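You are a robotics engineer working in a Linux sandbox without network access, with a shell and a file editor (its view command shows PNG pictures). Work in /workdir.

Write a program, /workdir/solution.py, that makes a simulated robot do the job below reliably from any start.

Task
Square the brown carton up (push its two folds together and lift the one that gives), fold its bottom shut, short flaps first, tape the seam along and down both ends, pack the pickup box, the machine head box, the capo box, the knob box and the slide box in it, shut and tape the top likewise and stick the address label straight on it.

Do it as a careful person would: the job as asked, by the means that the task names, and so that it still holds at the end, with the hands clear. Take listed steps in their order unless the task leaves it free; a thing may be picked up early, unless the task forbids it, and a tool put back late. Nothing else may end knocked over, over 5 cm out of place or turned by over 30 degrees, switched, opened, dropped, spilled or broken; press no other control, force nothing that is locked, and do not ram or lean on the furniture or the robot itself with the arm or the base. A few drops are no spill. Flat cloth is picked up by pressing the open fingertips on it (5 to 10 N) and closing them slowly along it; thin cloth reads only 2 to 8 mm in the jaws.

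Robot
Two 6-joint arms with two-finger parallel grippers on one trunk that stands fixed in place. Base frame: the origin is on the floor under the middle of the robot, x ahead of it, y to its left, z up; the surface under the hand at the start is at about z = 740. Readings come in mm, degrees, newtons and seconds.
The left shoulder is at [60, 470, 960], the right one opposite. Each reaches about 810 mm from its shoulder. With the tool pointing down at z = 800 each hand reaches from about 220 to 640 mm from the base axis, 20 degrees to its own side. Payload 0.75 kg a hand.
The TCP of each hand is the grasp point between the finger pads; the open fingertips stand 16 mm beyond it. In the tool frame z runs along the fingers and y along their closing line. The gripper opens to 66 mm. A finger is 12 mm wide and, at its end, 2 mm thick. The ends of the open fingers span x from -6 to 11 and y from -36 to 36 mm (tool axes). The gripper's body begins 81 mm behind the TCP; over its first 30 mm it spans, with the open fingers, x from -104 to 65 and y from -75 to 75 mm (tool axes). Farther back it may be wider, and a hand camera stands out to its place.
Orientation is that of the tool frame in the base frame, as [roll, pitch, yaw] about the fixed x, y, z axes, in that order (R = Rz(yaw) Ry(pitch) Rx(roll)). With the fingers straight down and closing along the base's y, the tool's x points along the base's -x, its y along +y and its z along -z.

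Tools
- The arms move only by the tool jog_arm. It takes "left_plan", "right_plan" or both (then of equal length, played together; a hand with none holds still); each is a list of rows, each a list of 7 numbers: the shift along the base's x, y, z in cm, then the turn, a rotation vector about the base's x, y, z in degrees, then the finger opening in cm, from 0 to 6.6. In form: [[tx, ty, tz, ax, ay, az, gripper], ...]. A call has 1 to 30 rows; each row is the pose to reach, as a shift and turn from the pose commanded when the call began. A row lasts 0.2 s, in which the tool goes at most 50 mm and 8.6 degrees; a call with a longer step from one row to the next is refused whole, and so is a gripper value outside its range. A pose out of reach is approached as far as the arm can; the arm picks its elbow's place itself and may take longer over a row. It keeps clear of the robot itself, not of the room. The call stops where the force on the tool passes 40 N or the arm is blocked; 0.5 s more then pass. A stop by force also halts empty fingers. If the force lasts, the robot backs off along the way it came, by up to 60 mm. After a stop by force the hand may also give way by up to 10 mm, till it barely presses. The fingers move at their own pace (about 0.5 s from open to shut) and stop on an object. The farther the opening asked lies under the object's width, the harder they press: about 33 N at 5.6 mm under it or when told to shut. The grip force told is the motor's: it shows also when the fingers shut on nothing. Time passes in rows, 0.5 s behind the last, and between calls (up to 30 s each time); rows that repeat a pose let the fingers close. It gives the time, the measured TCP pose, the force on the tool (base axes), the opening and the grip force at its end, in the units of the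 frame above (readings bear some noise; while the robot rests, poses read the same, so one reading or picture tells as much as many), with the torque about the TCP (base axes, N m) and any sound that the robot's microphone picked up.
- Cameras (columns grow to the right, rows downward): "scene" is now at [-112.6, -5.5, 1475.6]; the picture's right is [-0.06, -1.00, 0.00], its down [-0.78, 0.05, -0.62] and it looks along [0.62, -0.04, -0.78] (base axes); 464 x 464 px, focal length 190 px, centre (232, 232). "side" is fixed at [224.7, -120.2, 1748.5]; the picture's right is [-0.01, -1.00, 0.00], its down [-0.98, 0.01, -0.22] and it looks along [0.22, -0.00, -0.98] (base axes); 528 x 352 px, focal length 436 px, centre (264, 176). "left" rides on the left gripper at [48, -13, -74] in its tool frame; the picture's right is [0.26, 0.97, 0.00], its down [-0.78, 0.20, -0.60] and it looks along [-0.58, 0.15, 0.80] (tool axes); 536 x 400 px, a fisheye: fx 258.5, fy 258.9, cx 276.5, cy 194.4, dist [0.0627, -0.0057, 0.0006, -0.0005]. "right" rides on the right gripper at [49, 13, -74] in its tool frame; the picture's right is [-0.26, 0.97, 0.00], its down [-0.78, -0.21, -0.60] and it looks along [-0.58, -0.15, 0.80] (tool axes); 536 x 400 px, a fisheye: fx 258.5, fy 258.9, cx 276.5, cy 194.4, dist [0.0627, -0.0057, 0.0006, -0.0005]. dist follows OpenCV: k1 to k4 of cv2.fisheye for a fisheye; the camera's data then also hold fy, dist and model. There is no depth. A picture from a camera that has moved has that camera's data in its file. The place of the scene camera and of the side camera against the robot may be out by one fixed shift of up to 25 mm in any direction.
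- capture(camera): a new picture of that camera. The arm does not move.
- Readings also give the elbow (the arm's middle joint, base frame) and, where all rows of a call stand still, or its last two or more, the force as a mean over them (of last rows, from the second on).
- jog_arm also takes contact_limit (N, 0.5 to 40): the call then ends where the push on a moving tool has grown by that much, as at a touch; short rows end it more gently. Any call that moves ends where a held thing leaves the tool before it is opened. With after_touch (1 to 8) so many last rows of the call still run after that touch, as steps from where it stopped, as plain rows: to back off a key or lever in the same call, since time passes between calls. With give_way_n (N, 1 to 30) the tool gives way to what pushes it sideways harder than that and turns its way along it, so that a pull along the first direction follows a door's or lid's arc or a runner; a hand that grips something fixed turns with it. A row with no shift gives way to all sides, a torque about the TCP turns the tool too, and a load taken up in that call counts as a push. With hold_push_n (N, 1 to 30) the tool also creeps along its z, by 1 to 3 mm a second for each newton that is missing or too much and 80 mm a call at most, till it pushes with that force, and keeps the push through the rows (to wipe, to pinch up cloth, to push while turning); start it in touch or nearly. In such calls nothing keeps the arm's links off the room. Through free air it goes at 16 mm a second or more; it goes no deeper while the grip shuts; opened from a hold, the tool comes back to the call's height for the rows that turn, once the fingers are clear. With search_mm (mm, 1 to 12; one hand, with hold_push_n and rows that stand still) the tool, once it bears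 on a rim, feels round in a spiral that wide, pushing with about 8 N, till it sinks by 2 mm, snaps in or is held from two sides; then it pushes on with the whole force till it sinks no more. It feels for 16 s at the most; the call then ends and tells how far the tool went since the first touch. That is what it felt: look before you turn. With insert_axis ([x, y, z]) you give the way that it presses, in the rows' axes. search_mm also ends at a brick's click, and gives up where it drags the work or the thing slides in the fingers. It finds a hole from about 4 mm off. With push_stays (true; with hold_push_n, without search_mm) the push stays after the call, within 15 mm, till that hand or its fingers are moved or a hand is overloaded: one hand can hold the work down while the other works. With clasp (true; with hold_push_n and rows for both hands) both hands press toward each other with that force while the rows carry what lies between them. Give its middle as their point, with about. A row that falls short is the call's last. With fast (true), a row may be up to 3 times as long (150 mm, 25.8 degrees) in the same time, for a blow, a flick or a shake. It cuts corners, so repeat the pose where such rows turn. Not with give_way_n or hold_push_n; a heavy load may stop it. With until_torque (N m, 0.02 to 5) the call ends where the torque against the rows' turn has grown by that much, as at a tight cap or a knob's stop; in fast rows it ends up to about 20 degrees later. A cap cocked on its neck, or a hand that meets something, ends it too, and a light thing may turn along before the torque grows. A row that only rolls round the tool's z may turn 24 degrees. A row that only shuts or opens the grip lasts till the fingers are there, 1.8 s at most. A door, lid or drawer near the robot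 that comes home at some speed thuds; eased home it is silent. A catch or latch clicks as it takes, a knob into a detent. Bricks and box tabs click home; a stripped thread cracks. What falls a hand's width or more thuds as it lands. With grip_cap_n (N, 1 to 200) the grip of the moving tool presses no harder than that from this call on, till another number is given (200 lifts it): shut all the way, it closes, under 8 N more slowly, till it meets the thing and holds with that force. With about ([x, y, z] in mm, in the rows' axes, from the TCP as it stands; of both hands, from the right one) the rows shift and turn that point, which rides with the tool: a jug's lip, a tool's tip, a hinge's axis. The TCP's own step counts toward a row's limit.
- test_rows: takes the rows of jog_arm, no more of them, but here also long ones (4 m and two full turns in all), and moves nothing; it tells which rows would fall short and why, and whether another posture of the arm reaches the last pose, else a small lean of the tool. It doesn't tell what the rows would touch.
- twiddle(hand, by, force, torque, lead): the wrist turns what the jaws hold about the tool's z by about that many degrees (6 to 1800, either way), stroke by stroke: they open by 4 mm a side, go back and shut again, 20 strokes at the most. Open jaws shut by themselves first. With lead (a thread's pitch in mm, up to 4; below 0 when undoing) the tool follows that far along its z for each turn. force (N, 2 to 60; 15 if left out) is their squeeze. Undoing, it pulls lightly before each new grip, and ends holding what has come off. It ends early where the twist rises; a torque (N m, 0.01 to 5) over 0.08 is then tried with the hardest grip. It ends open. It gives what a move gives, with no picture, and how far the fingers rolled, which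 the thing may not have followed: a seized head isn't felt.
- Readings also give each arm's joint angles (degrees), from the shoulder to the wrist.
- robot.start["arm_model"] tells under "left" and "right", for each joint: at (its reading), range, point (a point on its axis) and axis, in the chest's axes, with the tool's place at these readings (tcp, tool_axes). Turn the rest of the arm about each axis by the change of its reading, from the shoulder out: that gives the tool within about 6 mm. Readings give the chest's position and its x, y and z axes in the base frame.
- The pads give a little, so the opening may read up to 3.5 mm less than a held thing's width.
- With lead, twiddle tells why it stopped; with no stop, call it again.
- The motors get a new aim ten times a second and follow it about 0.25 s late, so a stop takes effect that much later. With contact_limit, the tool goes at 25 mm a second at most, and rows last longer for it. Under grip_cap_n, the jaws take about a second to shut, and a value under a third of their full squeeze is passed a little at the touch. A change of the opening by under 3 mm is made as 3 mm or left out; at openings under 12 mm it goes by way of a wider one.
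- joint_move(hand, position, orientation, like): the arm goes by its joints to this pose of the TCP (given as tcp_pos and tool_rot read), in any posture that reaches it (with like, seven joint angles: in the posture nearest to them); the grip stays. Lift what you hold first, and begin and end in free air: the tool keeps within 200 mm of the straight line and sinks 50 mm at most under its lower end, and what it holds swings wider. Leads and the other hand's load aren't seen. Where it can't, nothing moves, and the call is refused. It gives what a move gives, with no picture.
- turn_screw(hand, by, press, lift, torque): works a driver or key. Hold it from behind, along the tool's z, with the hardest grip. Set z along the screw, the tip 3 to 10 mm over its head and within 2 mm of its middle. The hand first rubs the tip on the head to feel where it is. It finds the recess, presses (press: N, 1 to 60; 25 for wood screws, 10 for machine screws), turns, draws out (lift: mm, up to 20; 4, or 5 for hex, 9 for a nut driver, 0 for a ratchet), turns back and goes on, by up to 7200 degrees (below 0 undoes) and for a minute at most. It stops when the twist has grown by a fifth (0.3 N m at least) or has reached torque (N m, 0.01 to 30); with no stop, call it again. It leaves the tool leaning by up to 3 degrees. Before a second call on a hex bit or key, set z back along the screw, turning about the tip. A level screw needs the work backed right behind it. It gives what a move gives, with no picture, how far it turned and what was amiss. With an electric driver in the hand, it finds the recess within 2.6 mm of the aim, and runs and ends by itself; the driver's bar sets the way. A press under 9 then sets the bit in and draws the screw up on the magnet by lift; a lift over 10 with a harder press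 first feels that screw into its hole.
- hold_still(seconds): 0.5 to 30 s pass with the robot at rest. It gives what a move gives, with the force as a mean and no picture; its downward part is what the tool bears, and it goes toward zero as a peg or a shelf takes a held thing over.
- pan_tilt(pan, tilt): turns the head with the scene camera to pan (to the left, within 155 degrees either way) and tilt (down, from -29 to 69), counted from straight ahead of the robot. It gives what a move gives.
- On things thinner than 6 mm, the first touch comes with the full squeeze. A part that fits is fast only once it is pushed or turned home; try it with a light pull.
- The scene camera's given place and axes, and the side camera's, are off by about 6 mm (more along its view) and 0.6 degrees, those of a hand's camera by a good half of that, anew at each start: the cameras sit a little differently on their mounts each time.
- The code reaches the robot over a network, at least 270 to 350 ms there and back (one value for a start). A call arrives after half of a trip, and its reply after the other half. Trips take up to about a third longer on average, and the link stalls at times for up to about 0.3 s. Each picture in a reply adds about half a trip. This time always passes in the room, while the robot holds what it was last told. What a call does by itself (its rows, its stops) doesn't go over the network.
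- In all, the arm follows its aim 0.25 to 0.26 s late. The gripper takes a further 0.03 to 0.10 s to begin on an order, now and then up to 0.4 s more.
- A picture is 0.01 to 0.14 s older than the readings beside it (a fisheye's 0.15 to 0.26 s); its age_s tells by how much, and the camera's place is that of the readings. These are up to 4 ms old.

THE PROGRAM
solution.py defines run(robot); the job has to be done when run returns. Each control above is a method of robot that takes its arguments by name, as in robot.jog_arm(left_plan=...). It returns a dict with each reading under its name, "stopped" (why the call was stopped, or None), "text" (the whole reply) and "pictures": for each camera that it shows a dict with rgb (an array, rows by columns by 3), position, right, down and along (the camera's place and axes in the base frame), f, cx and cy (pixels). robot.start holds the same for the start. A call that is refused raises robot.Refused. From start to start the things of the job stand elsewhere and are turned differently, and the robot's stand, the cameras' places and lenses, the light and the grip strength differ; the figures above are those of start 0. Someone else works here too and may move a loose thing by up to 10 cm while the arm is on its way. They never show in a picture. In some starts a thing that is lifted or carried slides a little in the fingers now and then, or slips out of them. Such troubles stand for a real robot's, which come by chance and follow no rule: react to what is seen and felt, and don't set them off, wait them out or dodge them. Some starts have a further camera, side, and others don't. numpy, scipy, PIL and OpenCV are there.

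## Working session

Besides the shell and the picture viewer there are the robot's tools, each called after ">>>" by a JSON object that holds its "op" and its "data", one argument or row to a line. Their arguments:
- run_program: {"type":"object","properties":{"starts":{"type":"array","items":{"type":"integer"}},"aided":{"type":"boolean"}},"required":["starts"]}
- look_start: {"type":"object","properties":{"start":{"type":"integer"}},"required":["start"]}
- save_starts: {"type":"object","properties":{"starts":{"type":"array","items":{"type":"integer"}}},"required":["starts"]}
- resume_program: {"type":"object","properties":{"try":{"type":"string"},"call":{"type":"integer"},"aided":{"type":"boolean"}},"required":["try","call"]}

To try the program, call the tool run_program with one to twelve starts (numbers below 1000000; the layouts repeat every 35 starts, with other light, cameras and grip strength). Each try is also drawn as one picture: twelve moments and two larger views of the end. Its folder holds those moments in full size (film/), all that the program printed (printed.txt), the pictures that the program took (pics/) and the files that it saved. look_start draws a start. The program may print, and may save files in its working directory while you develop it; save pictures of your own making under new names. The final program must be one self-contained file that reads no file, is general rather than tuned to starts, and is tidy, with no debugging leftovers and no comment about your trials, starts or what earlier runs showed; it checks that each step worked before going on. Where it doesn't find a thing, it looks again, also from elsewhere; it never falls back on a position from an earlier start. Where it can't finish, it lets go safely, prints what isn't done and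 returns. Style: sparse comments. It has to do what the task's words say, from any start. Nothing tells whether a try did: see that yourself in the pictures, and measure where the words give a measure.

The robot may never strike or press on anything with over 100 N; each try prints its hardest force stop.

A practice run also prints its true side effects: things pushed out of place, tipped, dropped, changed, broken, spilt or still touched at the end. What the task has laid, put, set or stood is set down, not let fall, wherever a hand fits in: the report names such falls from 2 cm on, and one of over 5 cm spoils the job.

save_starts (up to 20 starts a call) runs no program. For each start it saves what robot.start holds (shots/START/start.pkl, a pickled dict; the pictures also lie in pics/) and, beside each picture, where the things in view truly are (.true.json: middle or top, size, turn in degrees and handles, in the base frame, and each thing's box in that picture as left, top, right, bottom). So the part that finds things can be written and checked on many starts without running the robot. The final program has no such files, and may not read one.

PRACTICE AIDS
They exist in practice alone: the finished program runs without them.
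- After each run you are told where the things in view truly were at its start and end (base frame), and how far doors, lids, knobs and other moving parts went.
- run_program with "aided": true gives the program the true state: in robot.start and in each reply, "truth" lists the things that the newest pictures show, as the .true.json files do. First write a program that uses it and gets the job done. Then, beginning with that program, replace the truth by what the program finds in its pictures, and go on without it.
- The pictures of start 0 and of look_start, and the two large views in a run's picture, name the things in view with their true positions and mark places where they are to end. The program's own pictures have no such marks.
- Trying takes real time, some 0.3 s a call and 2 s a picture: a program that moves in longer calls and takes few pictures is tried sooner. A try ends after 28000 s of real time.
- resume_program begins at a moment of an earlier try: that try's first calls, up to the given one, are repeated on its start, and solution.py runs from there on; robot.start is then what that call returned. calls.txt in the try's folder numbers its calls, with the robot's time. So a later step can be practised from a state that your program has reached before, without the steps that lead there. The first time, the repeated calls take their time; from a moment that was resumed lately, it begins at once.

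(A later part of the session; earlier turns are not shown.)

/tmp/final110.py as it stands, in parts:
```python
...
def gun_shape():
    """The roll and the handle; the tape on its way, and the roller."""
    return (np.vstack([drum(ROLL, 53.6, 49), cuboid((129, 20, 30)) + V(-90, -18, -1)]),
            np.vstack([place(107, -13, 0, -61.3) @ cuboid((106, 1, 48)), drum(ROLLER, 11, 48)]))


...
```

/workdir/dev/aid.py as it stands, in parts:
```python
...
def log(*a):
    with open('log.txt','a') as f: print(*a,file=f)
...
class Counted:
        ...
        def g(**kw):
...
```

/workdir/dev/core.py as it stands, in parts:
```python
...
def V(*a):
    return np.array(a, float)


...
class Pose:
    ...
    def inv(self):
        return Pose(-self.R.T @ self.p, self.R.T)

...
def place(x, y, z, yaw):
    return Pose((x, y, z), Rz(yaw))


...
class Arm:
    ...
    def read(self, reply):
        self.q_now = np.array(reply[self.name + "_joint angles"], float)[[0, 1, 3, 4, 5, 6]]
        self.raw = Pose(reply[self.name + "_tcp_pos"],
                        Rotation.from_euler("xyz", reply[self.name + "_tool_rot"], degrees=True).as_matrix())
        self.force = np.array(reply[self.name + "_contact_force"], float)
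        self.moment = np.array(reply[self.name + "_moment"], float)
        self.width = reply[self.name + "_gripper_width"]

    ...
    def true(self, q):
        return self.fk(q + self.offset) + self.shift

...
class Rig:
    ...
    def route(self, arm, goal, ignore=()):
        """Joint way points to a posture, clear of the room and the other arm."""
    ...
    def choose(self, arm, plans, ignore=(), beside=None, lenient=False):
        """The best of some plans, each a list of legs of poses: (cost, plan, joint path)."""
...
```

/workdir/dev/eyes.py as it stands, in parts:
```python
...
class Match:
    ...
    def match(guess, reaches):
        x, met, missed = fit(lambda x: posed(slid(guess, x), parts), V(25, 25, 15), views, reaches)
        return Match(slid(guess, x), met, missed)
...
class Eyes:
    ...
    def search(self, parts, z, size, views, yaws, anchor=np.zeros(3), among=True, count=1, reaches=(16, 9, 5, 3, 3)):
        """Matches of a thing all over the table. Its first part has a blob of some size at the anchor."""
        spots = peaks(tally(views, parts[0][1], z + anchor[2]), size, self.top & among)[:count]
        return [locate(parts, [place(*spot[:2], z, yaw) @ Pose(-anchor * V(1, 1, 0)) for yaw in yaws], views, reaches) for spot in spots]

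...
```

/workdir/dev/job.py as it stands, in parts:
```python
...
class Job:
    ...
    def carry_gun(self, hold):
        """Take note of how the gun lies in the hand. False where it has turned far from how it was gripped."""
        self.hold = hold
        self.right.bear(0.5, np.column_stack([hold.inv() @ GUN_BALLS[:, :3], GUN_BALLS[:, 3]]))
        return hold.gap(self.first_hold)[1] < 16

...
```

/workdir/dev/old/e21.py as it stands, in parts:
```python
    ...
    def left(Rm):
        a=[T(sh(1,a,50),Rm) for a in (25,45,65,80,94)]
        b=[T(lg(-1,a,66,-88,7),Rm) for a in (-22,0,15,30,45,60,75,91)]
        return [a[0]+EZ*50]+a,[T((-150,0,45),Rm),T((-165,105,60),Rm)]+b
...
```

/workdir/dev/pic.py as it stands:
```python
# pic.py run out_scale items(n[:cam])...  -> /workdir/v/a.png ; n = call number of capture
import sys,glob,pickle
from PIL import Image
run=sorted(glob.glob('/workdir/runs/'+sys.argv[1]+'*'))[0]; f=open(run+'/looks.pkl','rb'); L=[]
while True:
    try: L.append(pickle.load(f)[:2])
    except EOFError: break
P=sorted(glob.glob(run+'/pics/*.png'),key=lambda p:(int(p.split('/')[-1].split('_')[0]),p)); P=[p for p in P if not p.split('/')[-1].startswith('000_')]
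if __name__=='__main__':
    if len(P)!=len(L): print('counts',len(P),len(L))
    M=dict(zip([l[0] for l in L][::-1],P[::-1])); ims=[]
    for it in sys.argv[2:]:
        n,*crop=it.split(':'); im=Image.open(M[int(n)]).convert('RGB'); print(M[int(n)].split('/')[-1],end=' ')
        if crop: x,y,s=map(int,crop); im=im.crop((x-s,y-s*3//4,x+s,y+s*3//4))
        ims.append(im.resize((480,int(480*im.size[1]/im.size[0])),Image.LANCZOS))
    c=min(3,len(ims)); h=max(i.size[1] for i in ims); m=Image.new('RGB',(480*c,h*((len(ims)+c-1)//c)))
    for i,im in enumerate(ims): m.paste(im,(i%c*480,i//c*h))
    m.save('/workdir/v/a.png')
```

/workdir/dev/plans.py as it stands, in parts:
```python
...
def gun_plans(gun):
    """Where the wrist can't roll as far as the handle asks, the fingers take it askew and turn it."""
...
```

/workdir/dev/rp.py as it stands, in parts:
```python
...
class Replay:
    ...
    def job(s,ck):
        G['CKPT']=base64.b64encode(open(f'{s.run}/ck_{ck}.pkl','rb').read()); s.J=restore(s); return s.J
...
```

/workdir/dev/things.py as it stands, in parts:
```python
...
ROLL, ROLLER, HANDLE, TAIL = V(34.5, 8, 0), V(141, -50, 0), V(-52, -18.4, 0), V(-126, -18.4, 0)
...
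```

```bash
cd /workdir && grep -n "    def " dev/job.py && python3 dev/pic.py 118_start133 877 895 902 2>&1 | tail -3
```

```text
18:    def __init__(self, robot):
27:    def carton(self):
31:    def claimed(self):
34:    def steps(self):
41:    def do(self, step):
44:    def let_go(self):
61:    def retry(self, action, times, failure):
74:    def draw_back(self):
84:    def together(self, ways, **options):
89:    def feel(self, poses, push):
101:    def bear_on(self, arm, deepest, push):
108:    def heard(self):
113:    def outline(self, pose, size, ends=0.0, sides=0.0):
118:    def spots(self, name, centre, claimed):
134:    def reachable(self, arm, tool, name, limit=28, ignore=(), height=85):
137:    def pickable(self, name, arm, box=None, limit=28, packing=False):
148:    def pick(self, name, arm, hold):
173:    def set_down(self, name, arm, hold, goal, ignore=()):
193:    def carry(self, name, arm, hold, goal, ignore=()):
213:    def relocate(self, name, centre, suits=None, anywhere=False):
227:    def rakes(self, name):
240:    def rake(self, name):
260:    def clear(self, views=None):
264:        def step(attempt):
276:    def site(self, name, spots, sweep, tasks):
302:    def lay_out(self):
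306:        def standing(spot):
336:    def make_room(self):
341:        def step(attempt):
349:    def drag(self, start, goal, turning):
368:    def square(self):
369:        def step(attempt):
382:    def approach(self, arm, plans, grip):
388:    def skim(self, arm, near, down, ahead, height):
397:    def set_stop(self):
405:    def prise(self, stop, attempt):
425:    def crease(self, stop):
452:    def swings(self, carton, goal):
456:        def cost(swerve):
467:    def swing(self, carton, goal):
491:    def upend(self):
492:        def step(_):
502:    def clasp(self, start, end, quarter=0):
521:    def find_carton(self):
543:    def turn_on_side(self):
544:        def step(_):
554:    def spread(self):
557:        def step(_):
570:    def fold_shut(self):
574:        def step(attempt):
592:    def fold_short(self, depth):
608:    def fold_long(self, arm):
619:    def can_hoist(self, gun, limit):
622:    def gun_moves(self, gun):
649:    def gun_move(self, gun):
656:    def ready_gun(self):
681:    def fetch_gun(self):
702:    def carry_gun(self, hold):
708:    def has_gun(self):
716:    def return_gun(self, _=0):
723:        def plans():
746:    def tape(self):
747:        def step(attempt):
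765:    def tape_way(self):
769:    def start_tape(self, attempt):
806:    def run_tape(self):
810:        def roll(poses, step):
847:    def pack(self):
854:    def pack_box(self, name):
860:        def goal(watcher=None):
883:    def label(self):
888:    def plan_label(self, label):
903:    def peel(self, attempt):
919:    def lay(self, _):
939:    def smooth(self, attempt):
905_right.png 923_right.png 930_right.png 
```

```bash
cd /workdir && sed -n 1,112p dev/job.py; sed -n 615,846p dev/job.py
```

```text
# ---------------------------------------------------------------- the job

GUN_BALLS = np.array([(*ROLL, 62), (*ROLLER, 30), (90, -30, 0, 35), (-130, -18, 0, 20)], float)
# How far from its bottom the carton is clasped to turn it: about at its balance, lest it swing between the hands.
BALANCE = 57
ON_SIDE = Pose((0, HIGH / 2 - BALANCE, WIDE + 2))
ALONG_FINGERS = np.array([(0, 0, 16), (0, 0, -60)], float)
STACKS = (("machine head box", "capo box", "knob box"), ("pickup box", "slide box"))


def far_from(places, points, distance):
    return np.all([np.linalg.norm(points - place, axis=1) > distance for place in places], axis=0)


class Job:
    def __init__(self, robot):
        self.rig = Rig(robot)
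        self.left, self.right = self.rig.arms
        self.room, self.eyes = self.rig.room, Eyes(self.rig)
        self.hold = self.first_hold = self.gun_home = self.sticker = self.work = self.lying = self.flat = None
        self.packed, self.claims, self.awkward, self.skimming = {}, {}, False, -2.5
        self.barred, self.spoilt = [], []

    @property
    def carton(self):
        return self.eyes.carton

    @property
    def claimed(self):
        return np.any(list(self.claims.values()), axis=0)

    def steps(self):
        return [("find the things", self.eyes.survey), ("make room", self.make_room), ("square the carton up", self.square),
                ("stand it bottom up", self.upend), ("fold the bottom shut", self.fold_shut), ("tape the bottom", self.tape),
                ("turn it on its side", self.turn_on_side), ("stand it upright", self.upend), ("spread the flaps", self.spread),
                ("pack the boxes", self.pack), ("fold the top shut", self.fold_shut), ("tape the top", self.tape),
                ("stick the label on", self.label)]

    def do(self, step):
        self.retry(lambda _: step() or True, 3, "a move keeps failing")

    def let_go(self):
        """Set down what the hands hold, and take them away."""
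        failures = (Trouble, self.rig.robot.Refused)
        with suppress(*failures):
            self.retry(self.return_gun, 2, "the tape gun isn't put back")
        for arm in self.rig.arms:
            with suppress(*failures):
                if arm.load:
                    self.rig.move({arm: arm.aim - EZ * (arm.aim.p[2] - TABLE - 15)}, step=5, contact_limit=10)
            arm.bear()
            self.rig.fingers(arm, max(30, min(66, arm.width + 20)))
        with suppress(*failures):
            self.draw_back()
            self.eyes.stand_back()

    # -- small means

    def retry(self, action, times, failure):
        """Repeat an action till it tells that its aim is reached."""
        for attempt in range(times):
            try:
                if action(attempt):
                    return
            except Mishap as mishap:
                print("trying again:", mishap)
                log('MISHAP', mishap)
                self.awkward = isinstance(mishap, Awkward)
                self.draw_back()
        raise Trouble(failure)

    def draw_back(self):
        for arm in self.rig.arms:
            back, up = -arm.aim.R[:, 2] * 35, EZ * 65
            for shifts in ((back, back + up), (back + up,), (up,), (back,)):
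                way = [arm.aim + shift for shift in shifts]
                if arm.aim.p[2] < 1020 and arm.follow(dense([arm.aim, *way])):
                    with suppress(Mishap):
                        self.rig.move({arm: way}, step=12)
                        break

    def together(self, ways, **options):
        """Both hands through their legs at once, whatever the legs' lengths."""
        count = max(map(len, ways.values()))
        self.rig.move({arm: [way[min(k, len(way) - 1)] for k in range(count)] for arm, way in ways.items()}, **options)

    def feel(self, poses, push):
        """Go down from some poses till each hand bears with some force on what lies there. Gives the further shifts."""
        idle, shifts = {arm: arm.force[2] for arm in poses}, {arm: np.zeros(3) for arm in poses}
        for _ in range(4 if DRY else 8):
            lacking = {arm: push - (arm.force[2] - idle[arm]) for arm in poses if arm.force[2] - idle[arm] < push - 2}
            if not lacking:
                break
            for arm in lacking:
                shifts[arm] = shifts[arm] - EZ * np.clip(lacking[arm] / 2.5, 2, 4)
            self.rig.move({arm: poses[arm] + shifts[arm] for arm in lacking})
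        return shifts

    def bear_on(self, arm, deepest, push):
        """Go on toward a pose in steps, till the hand bears down with some force."""
        for k, pose in enumerate(dense([arm.aim, deepest], 4)[1:]):
            # At first the joints' friction adds to the reading.
            if arm.force[2] < push or k < 2 and np.linalg.norm(arm.force) < push + 6:
                self.rig.move({arm: pose})

    def heard(self):
        return re.findall(r"rip|snap", " ".join(self.rig.sounds))

    # -- the small boxes

        return leave

    # -- taping

    def can_hoist(self, gun, limit):
        return self.rig.choose(self.right, gun_plans(gun), ("gun", "table"), lenient=True)[0] < limit

    def gun_moves(self, gun):
        """How to set right a gun that can't be taken up, the best first: pairs of a goal and the plans for it."""
        flat, rest = place(*gun.p[:2], TABLE + 29, gun.yaw), max(GUN_RESTS, key=lambda rest: rest.R[2] @ gun.R[2])
        flipped, gaps = rest.R[2, 2] < -0.5, self.room.gauge(("gun", "table"))
        home = place(450, np.clip(gun.p[1], -650, -520), TABLE + 29, 15) if flipped else self.gun_home or place(*flat.p, 10)
        near = place(*flat.p, heading(flat.p - self.right.shoulder) + 15)
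        shove = lambda goal, part: (gun.toward(goal, part), shove_plans(gun, gun.toward(goal, part)))
        rolls = [shove(flat, 0.56)] if abs(rest.R[2, 2]) < 0.5 else []
        if home.gap(flat)[0] < 70:
            yield from rolls
        for centre in (home, near):
            spots = (spot for _, spot in sorted(around(centre, (0, 40, -40), (0, 40, -40), (0, -15)), key=lambda pair: pair[0])
                     if gaps(np.column_stack([spot @ GUN_BALLS[:, :3], GUN_BALLS[:, 3]])).min() > 0 and self.can_hoist(spot, 40))
            for spot in islice(spots, 6):
                if flipped:
                    yield spot, flip_plans(gun, spot)
                if max(gun.gap(spot @ rest)) > 12:
                    # The wrist may not turn as far as is needed in one go.
                    yield from (shove(spot @ rest, part) for part in (1, 0.6, 0.3))
            yield from rolls
        for swerve, length in product((0, 30, -30), (90, 45)):
            out = Rz(swerve) @ unit((gun.p - home.p) * V(1, 1, 0) + EX)
            yield gun - out * length, shove_plans(gun, gun - out * length)
            for arm in self.rig.arms:
                plans = rake_plans(arm, place(*gun @ ROLL, heading(out)), V(107, 107, 42), out, length)
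                yield gun - out * length, [[plan[0], sum(plan[1:], [])] for plan in plans]

    def gun_move(self, gun):
        """The first of those moves that an arm can make: (goal, arm, plans)."""
        for (goal, plans), arm in ((move, arm) for move in self.gun_moves(gun) for arm in (self.right, self.left)):
            if self.rig.choose(arm, plans, ("gun",), lenient=True)[0] < 70:
                return goal, arm, plans
        return None

    def ready_gun(self):
        """Look at the gun, and set it right if it has fallen over or lies where it can't be taken up."""
        rig = self.rig
        for _ in range(12):
            gun = self.eyes.find_gun()
            if gun.R[2, 2] > 0.999 and self.can_hoist(gun, 80):
                return gun
            move = self.gun_move(gun)
            if move is None:
                break
            goal, arm, plans = move
            log('SHOVE GUN', arm.name, goal.p, round(goal.yaw), goal.R[2], len(plans))
            near, way = rig.begin(arm, plans, 58, ("gun",))
            rig.settle(arm)
            rig.move({arm: near[1:]}, step=10)
            rig.fingers(arm, 0)
            with suppress(Mishap):
                rig.move({arm: way}, step=8, swing=4)
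            note(self, 'shoved', arm)
            rig.fingers(arm, 52)
            self.eyes.put_gun(goal)
            self.draw_back()
            self.eyes.stand_back(arm)
        raise Trouble("the tape gun can't be set right")

    def fetch_gun(self):
        rig, arm, gun = self.rig, self.right, self.ready_gun()
        plans = inside(gun.inv(), [rig.begin(arm, gun_plans(gun), 55, ("gun", "table"))])
        for slack in (25, 7):
            rig.settle(arm)
            if not self.eyes.look_at_gun() or max(self.eyes.gun.gap(gun)) > slack:
                raise Mishap("the tape gun has moved")
            gun = self.eyes.gun
            near, grip, lift = inside(gun, plans)[0]
            rig.move({arm: near[1] if slack > 10 else grip}, step=10)
        if not 15 < rig.fingers(arm, 0) < 45 and not DRY:
            rig.fingers(arm, 55)
            raise Mishap("the tape gun isn't gripped")
        note(self, 'gun gripped', arm)
        del self.room["gun"], self.room["gun handle"]
        gun = gun.turned(EZ * (heading(grip[0].R[:, 2]) - gun.yaw), arm.now.p)
        self.first_hold, self.gun_home = gun.inv() @ arm.now, self.gun_home or gun
        self.carry_gun(self.first_hold)
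        rig.move({arm: lift}, step=10, swing=4)
        note(self, 'hoisted', arm)

    def carry_gun(self, hold):
        """Take note of how the gun lies in the hand. False where it has turned far from how it was gripped."""
        self.hold = hold
        self.right.bear(0.5, np.column_stack([hold.inv() @ GUN_BALLS[:, :3], GUN_BALLS[:, 3]]))
        return hold.gap(self.first_hold)[1] < 16

    def has_gun(self):
        if self.hold and self.right.width < 10 and not DRY:
            self.eyes.put_gun(place(*(self.right.now @ self.hold.inv()).p[:2], self.gun_home.p[2], self.gun_home.yaw))
            self.right.bear()
            self.hold = None
            self.eyes.stand_back()
        return self.hold is not None

    def return_gun(self, _=0):
        rig, arm = self.rig, self.right
        if self.gun_home is None:
            return True
        if not self.has_gun():
            self.fetch_gun()

        def plans():
            # A gun that hangs askew turns back in the fingers as the table takes it.
            last = self.hold if self.carry_gun(self.hold) else self.first_hold
            return [[[pose @ self.hold.toward(last, k / 5) for k, pose in enumerate(way[::-1])]] for way in hoists(self.gun_home)]
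        rig.begin(arm, plans(), None, ("table",))
        self.hold = self.eyes.gun_in_hand(arm, self.hold)
        down, = rig.begin(arm, plans(), None, ("table",))
        rig.settle(arm)
        try:
            rig.move({arm: down[1:]}, step=10, swing=4)
            self.bear_on(arm, down[-1] - EZ * 7, 2)
        except Mishap:
            if arm.now.gap(down[-1])[0] > 15:
                raise
        note(self, 'gun down', arm)
        arm.bear()
        self.eyes.put_gun(self.gun_home)
        self.hold = self.gun_home = None
        rig.fingers(arm, 55)
        with suppress(Mishap):
            rig.move({arm: arm.aim + EZ * 63})
        return True

    def tape(self):
        def step(attempt):
            if attempt:
                self.fold_shut()
            try:
                self.retry(self.start_tape, 4, "the tape doesn't take")
                self.run_tape()
            except Trouble as trouble:
                print("trying again:", trouble)
                log('MISHAP', trouble)
                self.draw_back()
            self.retry(self.return_gun, 4, "the tape gun isn't put back")
            self.eyes.stand_back()
            along, down_ends = self.eyes.seam_taped()
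            if along and not down_ends and attempt >= 2:
                print("not made sure: the tape down the ends")
            return along and (down_ends or attempt >= 2)
        self.retry(step, 5, "the seam isn't taped")

    def tape_way(self):
        plans = tape_plans(self.carton.frame, self.hold)
        return next((plan for plan in plans if self.rig.rate(self.right, sum(plan, []), ("carton",), lenient=True)[0] < 60), plans[-1])

    def start_tape(self, attempt):
        """With the flaps held down, press the tape's end on the carton's wall and draw it up to the rim."""
        rig, left, right, eyes = self.rig, self.left, self.right, self.eyes
        eyes.stand_back(left)
        if not self.has_gun():
            self.fetch_gun()
        for _ in range(3):
            rig.begin(right, [self.tape_way()], None, ("carton",))
            views, hold = eyes.see(), self.hold
            straight = self.carry_gun(eyes.gun_in_hand(right, hold, views))
            if (not straight or self.hold.gap(self.first_hold)[0] > 14) and attempt != 2:
                self.return_gun()
                raise Mishap("the tape gun has shifted in the fingers")
            if max(hold.gap(self.hold)) < 4:
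                break
        eyes.look_at_carton(views)
        near, press, _ = rig.begin(left, span_plans(self.carton.frame), 66, ("carton",))
        rig.settle(left)
        rig.move({left: near[1:] + press}, step=8)
        note(self, 'span', left)
        eyes.expect(flaps=(90, 90, 90, 90))
        if eyes.look_at_carton().flaps[2:].min() < 72 - 4 * attempt:
            raise Mishap("the long flaps aren't pressed down")
        near, start = self.tape_way()[:2]
        rig.move({right: near[:2]}, step=15)
        rig.settle(right)
        rig.sounds.clear()
        for harder in (0, 8):
            rig.move({right: near[2:] + [pose - self.carton.frame.R[:, 0] * harder for pose in start]}, step=4)
            note(self, 'tape', right, roller=True)
            if "rip" in self.heard() or DRY:
                return True
        rig.move({right: near[1]}, step=8)
        self.draw_back()
        self.return_gun()
        raise Mishap("no tape comes off the roll")

    def run_tape(self):
        """Once the tape sticks, the gun has to go on to where it cuts it."""
        rig, left, right = self.rig, self.left, self.right

        def roll(poses, step):
            for pose in poses:
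                with suppress(Mishap):
                    rig.move({right: pose}, step=step, swing=step / 2)
                note(self, 'tape', right, roller=True)
        first, *rest = self.tape_way()[2:]
        roll(first, 5)
        try:
            rig.move({left: left.aim + EZ * 70}, step=8)
            ahead = np.vstack([right.balls(q) for q in (right.follow(dense(sum(rest, [right.aim]))) or [right.q])[::3]])
            rig.begin(left, steady_plans(self.carton.frame), 22, ("carton",), ahead)
            self.eyes.look_at_carton()
            _, touch, (firm,), _ = rig.begin(left, steady_plans(self.carton.frame), 22, ("carton",), ahead)
            rig.move({left: touch}, step=6)
            self.bear_on(left, firm, 12)
            note(self, 'steady', left)
        except Mishap as mishap:
            print("going on with the carton not held:", mishap)
            self.eyes.stand_back(left)
        second, wall, off = self.tape_way()[3:]
        roll(second + wall[:1], 5)
        # Tape comes off only under some force, which shows in how far the arm gives.
        inward, roller = self.carton.frame.R[:, 0], self.hold.inv() @ ROLLER
        lacking = np.clip(13.5 - (right.aim @ roller - right.now @ roller) @ inward, 0, 8)
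        for harder in (0, 7, 14):
            down = [pose + inward * (lacking + harder) for pose in wall]
            roll(down[1::-1] if harder else down[:1], 5)
            rig.sounds.clear()
            roll(down[1:], 5)
            if self.heard()[:1] == ["rip"] or DRY:
                break
        roll(off, 6)
        rig.move({left: left.aim + EZ * 78}, step=10)
        self.eyes.stand_back(left)

    # -- packing
```

View /workdir/runs/118_start133/film.png

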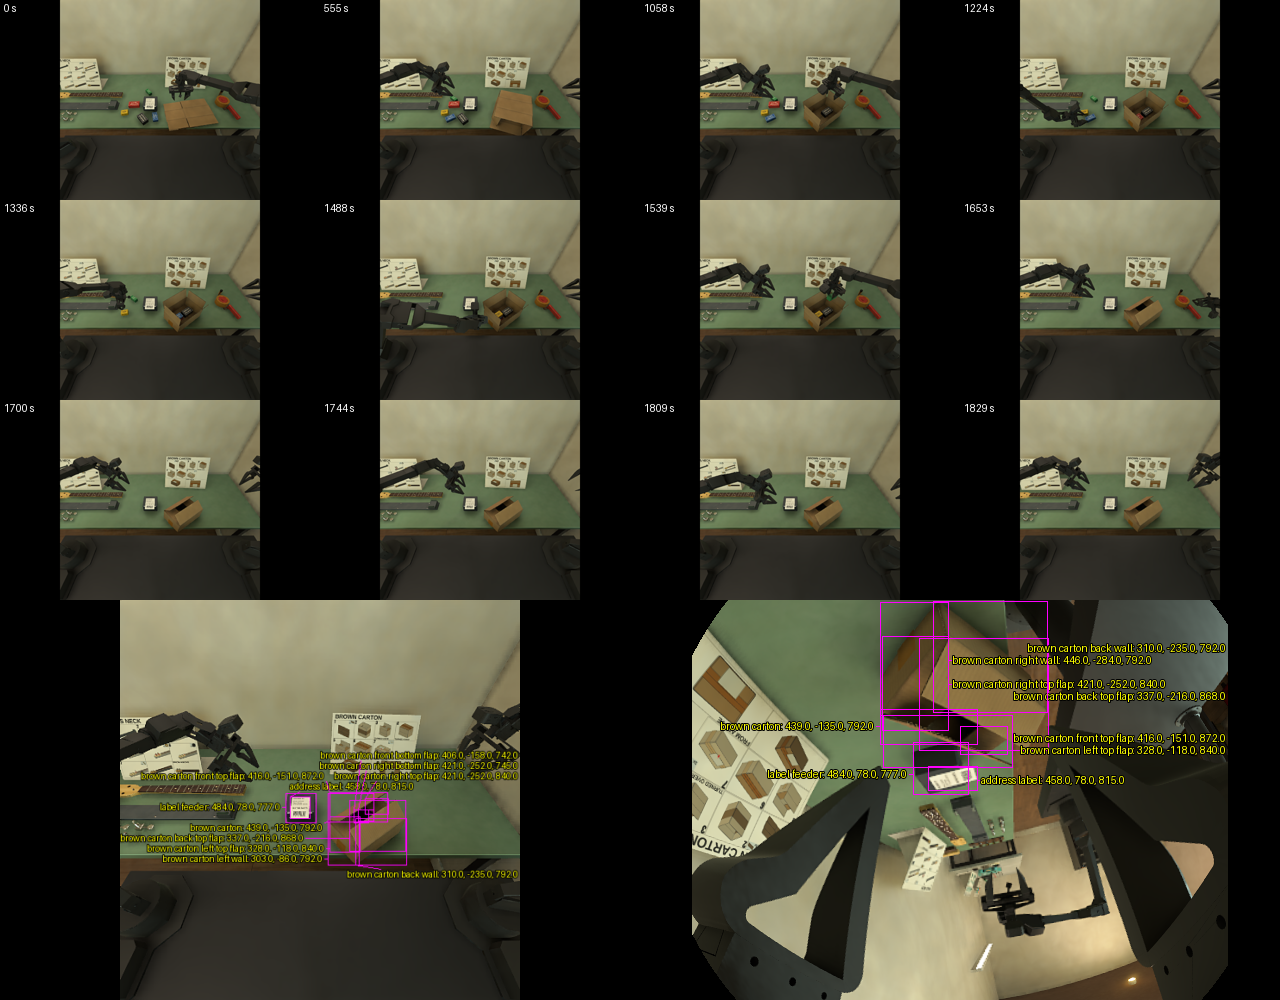

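```bash
cd /workdir && cat dev/rp.py | head -60; grep -n "def hoists" -A22 dev/plans.py; grep -n "def gun_plans" -A14 dev/plans.py; grep -n "def tape_plans" -A40 dev/plans.py
```

```text
# offline replay helpers
import sys,glob,pickle,json,runpy,base64,os,numpy as np,cv2
from PIL import Image
os.chdir('/tmp/dry')
G=runpy.run_path('/tmp/dry/solution.py')['run'].__globals__; globals().update(G)
class Replay:
    Refused=Exception
    def __init__(s,name):
        s.run=sorted(glob.glob('/workdir/runs/'+name+'*'))[0]; f=open(s.run+'/looks.pkl','rb'); L=[]
        while True:
            try: L.append(pickle.load(f))
            except EOFError: break
        P=sorted(glob.glob(s.run+'/pics/*.png'),key=lambda p:(int(p.split('/')[-1].split('_')[0]),p)); P=[p for p in P if '/000_' not in p]
        s.L={l[0]:(*l[1:],p) for l,p in zip(L[::-1],P[::-1])}; s.start={}
    def job(s,ck):
        G['CKPT']=base64.b64encode(open(f'{s.run}/ck_{ck}.pkl','rb').read()); s.J=restore(s); return s.J
    def capture(s,camera):
        c,R,T,p=s.L[s.at]; d=json.load(open(p[:-3]+'json')); d['rgb']=np.array(Image.open(p).convert('RGB'))
        return {'pictures':{c:d}}
    def views(s,*ns):
        out=[]; s.T={}
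        for n in ns:
            s.at=n; c,R,T,p=s.L[n]
            if R:
                for a in s.J.rig.arms: a.read(R); a.q=a.q_now
            s.T.update({t['name']:t for t in T or []}); out+=s.J.eyes.see(c)
        return out
    def batch(s,n):
        ns=[n]
        while ns[0]-1 in s.L and s.L[ns[0]-1][0] not in [s.L[k][0] for k in ns]: ns.insert(0,ns[0]-1)
        return s.views(*ns)
PAL=np.array([(60,110,70),(150,110,60),(255,140,0),(220,0,0),(255,255,0),(0,80,255),(0,255,0),(235,235,235),(20,20,20),(120,0,140)],np.uint8)
def draw(views,shapes=(),at=None,half=110,kinds=True,size=400,both=False):
    rows=[]
    for mode in ((0,1) if both else (int(kinds),)):
      ims=[]
      for v in views:
        im=PAL[v.kind] if mode else np.clip(v.colour*np.array([90,110,85]),0,255).astype(np.uint8)
        c=v.project(at) if at is not None else np.array(im.shape[1::-1])/2; h=half*(v.zoom(at) if at is not None else 1); k=size/2/h
        M=np.array([[k,0,size/2-k*c[0]],[0,k,size/2-k*c[1]]]); im=cv2.warpAffine(im,M,(size,size),flags=cv2.INTER_NEAREST if mode else cv2.INTER_CUBIC)
        for faces,col in zip(shapes,[(0,255,255),(255,0,255),(255,255,255)]):
            p,al=edge_points(faces); px=(v.project(p-al/2)-c)*k+size/2; m=np.zeros((size,size),np.uint8)
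            for poly in px.reshape(len(faces),-1,2): cv2.fillPoly(m,[np.round(poly).astype(np.int32)],1)
            cv2.drawContours(im,cv2.findContours(m,cv2.RETR_LIST,cv2.CHAIN_APPROX_NONE)[0],-1,col,1)
        ims.append(im)
      rows.append(np.hstack(ims))
    Image.fromarray(np.vstack(rows)).save('/workdir/v/a.png')
223:def hoists(gun):
224-    """The gun tips head down as it rises, its head just over the table, so that its weight can't turn it in the fingers.
225-    A swing about the head keeps the wrist from passing through its straight."""
226-    head = V(152, -50, -29)
227-    return [[gun @ Pose(head + V(-back * draw, 0, z), Rz(swing * min(1, pitch / 22)) @ Ry(pitch)) @ Pose(-head)
228-             for pitch, back, z in ((0, 0, 4), (10, 0, 5), (22, 12, 5), (40, 40, 5), (60, 90, 5), (62, 110, 55))]
229-            for swing, draw in ((12, 1), (24, 1), (36, 1), (0, 2.2), (24, 2.2), (-12, 1), (-28, 1))]
230-
231-
232-def gun_plans(gun):
233-    """Where the wrist can't roll as far as the handle asks, the fingers take it askew and turn it."""
234-    def plans(lean, tilt, skew):
235-        turned, hold = gun.turned(EZ * skew, gun @ HANDLE), Pose(HANDLE, pointing(0, lean, 180))
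236-        return [[[over(turned @ hold, z, tilt) for z in (100, 50)], [turned @ hold + EZ * 2], [pose @ hold for pose in way]]
237-                for way in hoists(turned)]
238-    return sum((plans(lean, tilt, skew) for skew in (0, 8, -8, 16) for lean in (48, 44, 53) for tilt in (0, 20, -20)), [])
239-
240-
241-def shove_plans(gun, goal):
242-    """Fingers take the gun's handle from above, and slide or roll it over the table."""
243-    points = np.vstack(gun_shape())
244-    way = [gun.toward(goal, t) for t in (0.25, 0.5, 0.75, 1)]
245-    way = [pose + EZ * (TABLE + 6 - (pose @ points)[..., 2].min()) for pose in way]
232:def gun_plans(gun):
233-    """Where the wrist can't roll as far as the handle asks, the fingers take it askew and turn it."""
234-    def plans(lean, tilt, skew):
235-        turned, hold = gun.turned(EZ * skew, gun @ HANDLE), Pose(HANDLE, pointing(0, lean, 180))
236-        return [[[over(turned @ hold, z, tilt) for z in (100, 50)], [turned @ hold + EZ * 2], [pose @ hold for pose in way]]
237-                for way in hoists(turned)]
238-    return sum((plans(lean, tilt, skew) for skew in (0, 8, -8, 16) for lean in (48, 44, 53) for tilt in (0, 20, -20)), [])
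239-
240-
241-def shove_plans(gun, goal):
242-    """Fingers take the gun's handle from above, and slide or roll it over the table."""
243-    points = np.vstack(gun_shape())
244-    way = [gun.toward(goal, t) for t in (0.25, 0.5, 0.75, 1)]
245-    way = [pose + EZ * (TABLE + 6 - (pose @ points)[..., 2].min()) for pose in way]
246-    up = max((Rx(angle) for angle in range(0, 360, 90)), key=lambda R: (gun.R @ R)[2, 2])
134:def tape_plans(rim, hold):
135-    """The roller goes up the right end wall, along the seam and down the left one, the gun tilted as far as may be."""
136-    def plan(tilt):
137-        legs = [[(165, 45, 15), (165, -52, 15), (140, -52, 15)], [(96, -52, 15), (96, -34, 15)],
138-                [(96, -5, 15), (116, 4, 15), (124, 14, 15), (121, 22, 15), (111, 21, 15), (106, 3, 15), (32, 3, 12)],
139-                [(-40, 3, -12), (-100, 3, -38), (-122, 3, tilt + 7), (-141, 2, tilt + 5), (-132, -1, tilt), (-122, -1, tilt)],
140-                [(-112, -4, tilt), (-110, -18, tilt), (-107, -38, tilt)], [(-150, -40, tilt + 5), (-180, 0, -30), (-190, 85, 0)]]
141-        return [[gun_at(*key) @ hold for key in leg] for leg in legs]
142-    return inside(rim, [plan(tilt) for tilt in (-67, -63, -58, -52)])
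143-
144-
145-def clasp_way(start, end, quarter):
146-    """The point between the hands, as they move the carton and turn it by a quarter or not at all."""
147-    high = TABLE + 166
148-    heights = [start.p[2] + 18, high - 8, high, high, high, high - 25, end.p[2] + 15] if quarter else [start.p[2] + 8] * 7
149-    return [Pose(V(*(start.p + (end.p - start.p) * t)[:2], z), Rz(start.yaw + wrap(end.yaw - start.yaw) * t) @ Rx(-quarter * t))
150-            for t, z in zip((0, 0, 0.1, 0.3, 0.5, 0.7, 0.9, 1, 1), (start.p[2], *heights, end.p[2]))]
151-
152-
153-def clasp_plans(arm, start, end, quarter):
154-    """One hand's part in moving the carton between two hands that press on its end walls."""
155-    first, *carry, last = clasp_way(start, end, quarter)
156-
157-    def plan(slant, bias, roll):
158-        up = Rx(bias + quarter / 2) @ EZ
159-        R = axes(EX * arm.side * cosd(slant) - up * sind(slant), x=-up) @ Rz(roll)
160-        hand = lambda off: tip(-EX * arm.side * (LONG + 2 + off + 3 * sind(slant)), R)
161-        return [[first @ hand(30) + EZ * 40, first @ hand(18)], [first @ hand(-6)], [pose @ hand(-6) for pose in carry],
162-                [last @ hand(-6)], [last @ hand(25), last @ hand(50) + EZ * 30]]
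163-    return [plan(slant, bias, roll) for bias in (0, 15, -15, 28, -28) for slant in ((46, 52) if quarter else (40, 32, 25))
164-            for roll in (90, -90)]
165-
166-
167-def spread_plans(arm, rim, angle):
168-    """Each hand bends one long flap outward from within."""
169-    k, heads, leans = (3, (0, -12, 12), (33, 38, 28)) if arm.side > 0 else (2, (90, 105, 120), (22, 30, 15))
170-
171-    def plan(head, lean, roll):
172-        at = lambda a: tip(on_flap(k, a, 66, -20, -4), pointing(head, lean, roll))
173-        return [[at(angle + 13) + EZ * 60, at(angle + 13)], [at(a) for a in (-2, -16, -30, -45)], [at(-25), at(-8) + EZ * 45]]
174-    return inside(rim, [plan(head, lean, roll) for roll in (0, 180, 90, -90) for lean in leans for head in heads
```

```bash
cd /workdir && for r in runs/11[158]_start* runs/10[0-9]_start*; do if [ -f $r/log.txt ]; then n=$(grep -c "left the tool" $r/log.txt); if [ $n -gt 0 ]; then echo "== $r"; grep -n -B3 "^STOP.*left the tool" $r/log.txt | grep -E "begin|STOP|hoisted|TEXT" | cut -c1-110 | head -8; fi; fi; done 2>/dev/null | tail -90
```

```text
26-begin set_down left 1.4 [0] 1 [ 25.7   8.8 122.8   0.5  48.4  54.4]
28-TEXT 79 stopped in row 5 (left hand): the held thing left the tool; the commanded pose is now the measured 
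29:STOP stopped in row 5 (left hand): the held thing left the tool; the commanded pose is now the measured one
181-TEXT 335 stopped in row 4 (right hand): the held thing left the tool; the commanded pose is now the measur
182:STOP stopped in row 4 (right hand): the held thing left the tool; the commanded pose is now the measured o
562:STOP stopped in row 18 (right hand): the held thing left the tool; the commanded pose is now the measured 
== runs/106_start17
98-TEXT 203 stopped in row 5 (left hand): the held thing left the tool; the commanded pose is now the measured
99:STOP stopped in row 5 (left hand): the held thing left the tool; the commanded pose is now the measured one
196-TEXT 353 stopped in row 3 (right hand): the held thing left the tool; the commanded pose is now the measur
197:STOP stopped in row 3 (right hand): the held thing left the tool; the commanded pose is now the measured o
588:STOP stopped in row 9 (right hand): the held thing left the tool; the commanded pose is now the measured o
== runs/106_start2
130-TEXT 251 stopped in row 4 (right hand): the held thing left the tool; the commanded pose is now the measur
131:STOP stopped in row 4 (right hand): the held thing left the tool; the commanded pose is now the measured o
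== runs/106_start26
164-TEXT 334 stopped in row 4 (right hand): the held thing left the tool; the commanded pose is now the measur
165:STOP stopped in row 4 (right hand): the held thing left the tool; the commanded pose is now the measured o
== runs/106_start3
162-TEXT 289 stopped in row 5 (right hand): the held thing left the tool; the commanded pose is now the measur
163:STOP stopped in row 5 (right hand): the held thing left the tool; the commanded pose is now the measured o
== runs/106_start33
230-TEXT 511 stopped in row 6 (right hand): the held thing left the tool; the commanded pose is now the measur
231:STOP stopped in row 6 (right hand): the held thing left the tool; the commanded pose is now the measured o
== runs/106_start4
162-TEXT 306 stopped in row 4 (right hand): the held thing left the tool; the commanded pose is now the measur
163:STOP stopped in row 4 (right hand): the held thing left the tool; the commanded pose is now the measured o
== runs/106_start6
89-TEXT 201 stopped in row 5 (left hand): the held thing left the tool; the commanded pose is now the measured
90:STOP stopped in row 5 (left hand): the held thing left the tool; the commanded pose is now the measured one
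175-begin approach left 4.3 [7] 9 [ 75.6  27.6 103.   93.3 -36.3 -61.4]
177-TEXT 333 stopped in row 30 (right hand): the held thing left the tool; the commanded pose is now the measu
178:STOP stopped in row 30 (right hand): the held thing left the tool; the commanded pose is now the measured 
204-begin approach left 2.5 [1] 9 [ 61.4  27.2 111.   45.1 -29.7 -28.1]
206:STOP stopped in row 2 (right hand): the held thing left the tool; the commanded pose is now the measured o
== runs/106_start7
144-TEXT 278 stopped in row 4 (right hand): the held thing left the tool; the commanded pose is now the measur
145:STOP stopped in row 4 (right hand): the held thing left the tool; the commanded pose is now the measured o
146:STOP stopped in row 6 (right hand): the held thing left the tool; the commanded pose is now the measured o
== runs/106_start8
188-TEXT 345 stopped in row 4 (right hand): the held thing left the tool; the commanded pose is now the measur
189:STOP stopped in row 4 (right hand): the held thing left the tool; the commanded pose is now the measured o
== runs/107_start2
190-TEXT 330 stopped in row 4 (right hand): the held thing left the tool; the commanded pose is now the measur
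191:STOP stopped in row 4 (right hand): the held thing left the tool; the commanded pose is now the measured o
396-TEXT 554 stopped in row 5 (left hand): the held thing left the tool; the commanded pose is now the measure
397:STOP stopped in row 5 (left hand): the held thing left the tool; the commanded pose is now the measured on
573:STOP stopped in row 17 (right hand): the held thing left the tool; the commanded pose is now the measured 
== runs/107_start21
188-TEXT 356 stopped in row 4 (right hand): the held thing left the tool; the commanded pose is now the measur
189:STOP stopped in row 4 (right hand): the held thing left the tool; the commanded pose is now the measured o
442:STOP stopped in row 5 (right hand): the held thing left the tool; the commanded pose is now the measured o
497-begin set_down left 17.1 [0] 1 [ 66.1  33.6  85.2 -12.2  57.2  75.6]
498-TEXT 817 heard: thud
499-TEXT 817 stopped in row 6 (left hand): the held thing left the tool; the commanded pose is now the measure
500:STOP stopped in row 6 (left hand): the held thing left the tool; the commanded pose is now the measured on
== runs/107_start3
178-TEXT 317 stopped in row 5 (right hand): the held thing left the tool; the commanded pose is now the measur
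179:STOP stopped in row 5 (right hand): the held thing left the tool; the commanded pose is now the measured o
== runs/107_start33
228-TEXT 501 stopped in row 4 (right hand): the held thing left the tool; the commanded pose is now the measur
229:STOP stopped in row 4 (right hand): the held thing left the tool; the commanded pose is now the measured o
== runs/107_start36
449-begin set_down left 14.0 [0] 1 [ 63.8  35.6  81.7 -10.9  58.5  72.6]
450-TEXT 748 stopped in row 1 (left hand): the held thing left the tool; the commanded pose is now the measure
451:STOP stopped in row 1 (left hand): the held thing left the tool; the commanded pose is now the measured on
563-begin start_tape right 14.7 [0] 1 [ -2.3   2.2  95.   34.8  62.  -44.8]
564-TEXT 1006 heard: thud
565-TEXT 1006 stopped in row 30 (right hand): the held thing left the tool; the commanded pose is now the meas
566:STOP stopped in row 30 (right hand): the held thing left the tool; the commanded pose is now the measured 
== runs/107_start40
176-TEXT 326 stopped in row 4 (right hand): the held thing left the tool; the commanded pose is now the measur
177:STOP stopped in row 4 (right hand): the held thing left the tool; the commanded pose is now the measured o
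== runs/107_start45
186-TEXT 325 stopped in row 4 (right hand): the held thing left the tool; the commanded pose is now the measur
187:STOP stopped in row 4 (right hand): the held thing left the tool; the commanded pose is now the measured o
== runs/107_start47
158-TEXT 316 stopped in row 3 (right hand): the held thing left the tool; the commanded pose is now the measur
159:STOP stopped in row 3 (right hand): the held thing left the tool; the commanded pose is now the measured o
== runs/107_start50
179-TEXT 305 stopped in row 4 (right hand): the held thing left the tool; the commanded pose is now the measur
180:STOP stopped in row 4 (right hand): the held thing left the tool; the commanded pose is now the measured o
== runs/107_start57
190-TEXT 350 stopped in row 4 (right hand): the held thing left the tool; the commanded pose is now the measur
191:STOP stopped in row 4 (right hand): the held thing left the tool; the commanded pose is now the measured o
411:STOP stopped in row 5 (right hand): the held thing left the tool; the commanded pose is now the measured o
== runs/109_start2
29-begin ready_gun right 8.2 [3] 4 [-24.5   6.5 121.5   1.2  53.1 -55.4]
30-TEXT 91 stopped in row 7 (right hand): the held thing left the tool; the commanded pose is now the measured
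31:STOP stopped in row 7 (right hand): the held thing left the tool; the commanded pose is now the measured on
```

```bash
cd /workdir && cat > /tmp/gd.py <<'E'
import glob,re
for r in sorted(glob.glob('runs/10[67]_start*')+glob.glob('runs/11[158]_start*')):
    try: L=open(r+'/log.txt').read().split('\n')
    except: continue
    step=None;held=False;last=''
    for i,l in enumerate(L):
        if l.startswith('====='): step=l.split()[1]
        if l.startswith('gun gripped'): held=True; g=int(re.search(r'#(\d+)',l).group(1))
        if l.startswith('gun down'): held=False
        if l.startswith('begin') or re.match(r'(hoisted|tape|span|steady|gun gripped) ',l): last=l[:22]
        if held and l.startswith('STOP') and 'left the tool' in l and 'right hand' in l:
            nxt=[x[:75] for x in L[i:i+14] if 'see gun' in x][:2]
            print(r[5:],step,'|',last,'|',l[16:23],'|',nxt[-1:] ); held=False
E
python3 /tmp/gd.py
```

```text
106_start14 11 | gun gripped #950 r e[0 | row 18  | ['  see gun #964 218/28 [ 544.8 -602.5  769. ] 59 err[8.8 4.5 0. ] 0.5 [0. 0.']
106_start17 11 | gun gripped #969 r e[0 | row 9 ( | ['  see gun #983 227/36 [ 502.1 -718.3  769. ] 20 err[6.1 3.7 0. ] -0.1 [0. 0']
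107_start2 11 | gun gripped #953 r e[  | row 17  | ['  see gun #967 236/45 [ 449.7 -553.   769. ] 51 err[ 1.7 -2.   0. ] -0.1 [0']
107_start36 11 | begin start_tape right | row 30  | ['  see gun #1018 171/107 [ 416.4 -523.8  767.3] 61 err[1.4 3.2 0.3] 0.1 [ 0.']
111_start109 11 | begin start_tape right | row 21  | ['  see gun #975 120/29 [ 355.  -660.2  763.3] 132 err[-2.  -1.2 -3.7] -0.9 [']
111_start109 11 | begin start_tape right | row 17  | ['  see gun #1033 219/31 [ 535.4 -629.1  769. ] 106 err[-4.6 -2.1  0. ] -0.2 ']
111_start112 5 | gun gripped #367 r e[- | row 8 ( | ['  see gun #381 187/63 [ 501. -694.  769.] -5 [0. 0. 1.]']
111_start114 5 | gun gripped #409 r e[  | row 16  | ['  see gun #422 87/1 [ 496.6 -754.2  769. ] 31 err[3.6 3.8 0. ] 0.8 ']
111_start116 5 | begin start_tape right | row 3 ( | ['  see gun #420 171/69 [ 645.9 -583.1  769.1] 161 [ 0.1  0.  -1. ]']
111_start118 5 | gun gripped #367 r e[  | row 9 ( | ['  see gun #381 198/71 [ 492.8 -644.5  769. ] 2 [0. 0. 1.]']
115_start125 5 | gun gripped #478 r e[  | row 14  | ['  see gun #492 107/3 [ 581.1 -581.5  769. ] 33 err[-2.9  0.5  0. ] 0.5 ']
118_start133 11 | begin start_tape right | row 13  | ['  see gun #902 10/0 [ 372.3 -140.7  765.8] 156 [ 0. -0. -1.]']
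118_start137 5 | begin return_gun right | row 4 ( | ['  see gun #505 100/16 [ 336.8 -552.8  787.6] -13 err[1.8 2.2 1.6] -0.4 [ 0.']
```

```bash
cd /workdir && cat > /tmp/t133.py <<'E'
exec(open('/workdir/dev/rp.py').read())
np.set_printoptions(precision=0,suppress=True,linewidth=170)
R=Replay('118_start133'); J=R.job(11)
rig,arm=J.rig,J.right
gun=place(490,-579.6,769,14)
cost,plan,path=rig.choose(arm,gun_plans(gun),("gun","table"),lenient=True)
print(cost,path[-1])
hold=gun.inv()@plan[1][0]
J.first_hold=hold; J.carry_gun(hold); del J.room['gun'],J.room['gun handle']
arm.q=path[-1]; 
J.left.q=J.left.q_now
goal=V(-4.8,3.7,95,44.1,61.2,-46.3)
way=rig.route(arm,goal)
at=arm.q
for q in way:
    for t in np.linspace(0,1,11):
        qq=at+(q-at)*t; g=arm.true(qq)@hold.inv()
        print(qq,'gun',g.p,'roll',g@ROLL,'low',(g@np.vstack(gun_shape()))[...,2].min().round(),'x axis',(g.R[:,0]*100))
    at=q
print(J.eyes.edge if hasattr(J.eyes,'edge') else '', [k for k in J.room])
E
python3 /tmp/t133.py 2>&1 | tail -40
```

```text
9.22437105451774 [-18.  23.  73.  -9.  93. 128.]
[-18.  23.  73.  -9.  93. 128.] gun [ 475. -608.  942.] roll [ 482. -592.  911.] low 796.0 x axis [ 37.  29. -88.]
[-18.  21.  73.  -9.  93. 128.] gun [ 475. -608.  951.] roll [ 483. -592.  921.] low 807.0 x axis [ 39.  28. -88.]
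[-18.  20.  73.  -9.  93. 128.] gun [ 475. -608.  960.] roll [ 484. -592.  930.] low 818.0 x axis [ 41.  28. -87.]
[-18.  19.  73.  -9.  93. 128.] gun [ 475. -608.  969.] roll [ 484. -592.  939.] low 829.0 x axis [ 42.  27. -86.]
[-18.  18.  73.  -9.  93. 128.] gun [ 474. -608.  979.] roll [ 485. -592.  948.] low 839.0 x axis [ 44.  27. -86.]
[-18.  17.  73.  -9.  93. 128.] gun [ 474. -608.  988.] roll [ 485. -592.  958.] low 850.0 x axis [ 46.  26. -85.]
[-18.  15.  73.  -9.  93. 128.] gun [ 473. -607.  997.] roll [ 485. -592.  967.] low 861.0 x axis [ 47.  26. -84.]
[-18.  14.  73.  -9.  93. 128.] gun [ 472. -607. 1006.] roll [ 484. -592.  976.] low 872.0 x axis [ 49.  25. -83.]
[-18.  13.  73.  -9.  93. 128.] gun [ 471. -607. 1015.] roll [ 484. -592.  986.] low 883.0 x axis [ 51.  25. -83.]
[-18.  12.  73.  -9.  93. 128.] gun [ 470. -606. 1024.] roll [ 483. -592.  995.] low 894.0 x axis [ 52.  24. -82.]
[-18.  11.  73.  -9.  93. 128.] gun [ 469. -606. 1033.] roll [ 482. -592. 1004.] low 905.0 x axis [ 54.  24. -81.]
[-18.  11.  73.  -9.  93. 128.] gun [ 469. -606. 1033.] roll [ 482. -592. 1004.] low 905.0 x axis [ 54.  24. -81.]
[-17.   9.  75.  -3.  90. 110.] gun [ 469. -573. 1036.] roll [ 478. -553. 1008.] low 910.0 x axis [ 44.  45. -78.]
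[-15.   7.  78.   2.  86.  93.] gun [ 468. -544. 1039.] roll [ 470. -521. 1012.] low 919.0 x axis [ 29.  60. -74.]
[-14.   5.  80.   7.  83.  75.] gun [ 466. -518. 1043.] roll [ 463. -495. 1016.] low 929.0 x axis [ 13.  69. -72.]
[-13.   3.  82.  12.  80.  58.] gun [ 466. -496. 1048.] roll [ 458. -475. 1020.] low 939.0 x axis [ -3.  70. -71.]
[-11.   1.  84.  18.  77.  41.] gun [ 467. -476. 1053.] roll [ 456. -458. 1024.] low 946.0 x axis [-16.  66. -74.]
[-10.  -1.  86.  23.  74.  23.] gun [ 471. -457. 1059.] roll [ 459. -443. 1028.] low 950.0 x axis [-23.  58. -78.]
[-9. -3. 88. 28. 71.  6.] gun [ 476. -439. 1066.] roll [ 466. -430. 1033.] low 952.0 x axis [-25.  47. -84.]
[ -7.  -5.  91.  34.  68. -12.] gun [ 484. -422. 1076.] roll [ 478. -416. 1041.] low 954.0 x axis [-20.  37. -91.]
[ -6.  -6.  93.  39.  64. -29.] gun [ 492. -404. 1088.] roll [ 492. -402. 1053.] low 956.0 x axis [-10.  27. -96.]
[ -5.  -8.  95.  44.  61. -46.] gun [ 501. -387. 1104.] roll [ 508. -387. 1069.] low 957.0 x axis [  5.  19. -98.]
[ -5.  -8.  95.  44.  61. -46.] gun [ 501. -387. 1104.] roll [ 508. -387. 1069.] low 957.0 x axis [  5.  19. -98.]
[ -5.  -7.  95.  44.  61. -46.] gun [ 504. -388. 1095.] roll [ 510. -387. 1060.] low 949.0 x axis [  3.  19. -98.]
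[ -5.  -6.  95.  44.  61. -46.] gun [ 507. -388. 1085.] roll [ 512. -387. 1050.] low 940.0 x axis [  1.  19. -98.]
[ -5.  -5.  95.  44.  61. -46.] gun [ 509. -388. 1076.] roll [ 514. -388. 1041.] low 932.0 x axis [ -1.  19. -98.]
[ -5.  -4.  95.  44.  61. -46.] gun [ 512. -388. 1067.] roll [ 515. -388. 1032.] low 924.0 x axis [ -3.  20. -98.]
[ -5.  -2.  95.  44.  61. -46.] gun [ 514. -388. 1057.] roll [ 517. -388. 1022.] low 916.0 x axis [ -5.  20. -98.]
[ -5.  -1.  95.  44.  61. -46.] gun [ 516. -388. 1048.] roll [ 518. -388. 1013.] low 908.0 x axis [ -7.  20. -98.]
[ -5.   0.  95.  44.  61. -46.] gun [ 518. -389. 1039.] roll [ 519. -388. 1003.] low 900.0 x axis [ -9.  20. -98.]
[ -5.   1.  95.  44.  61. -46.] gun [ 519. -389. 1029.] roll [ 520. -388.  994.] low 892.0 x axis [-11.  20. -97.]
[ -5.   2.  95.  44.  61. -46.] gun [ 521. -389. 1020.] roll [ 521. -388.  984.] low 883.0 x axis [-13.  20. -97.]
[ -5.   4.  95.  44.  61. -46.] gun [ 522. -389. 1010.] roll [ 521. -388.  975.] low 875.0 x axis [-15.  21. -97.]
 ['table', 'stand', 'mast', 'wall', 'carton', 'feeder']
```

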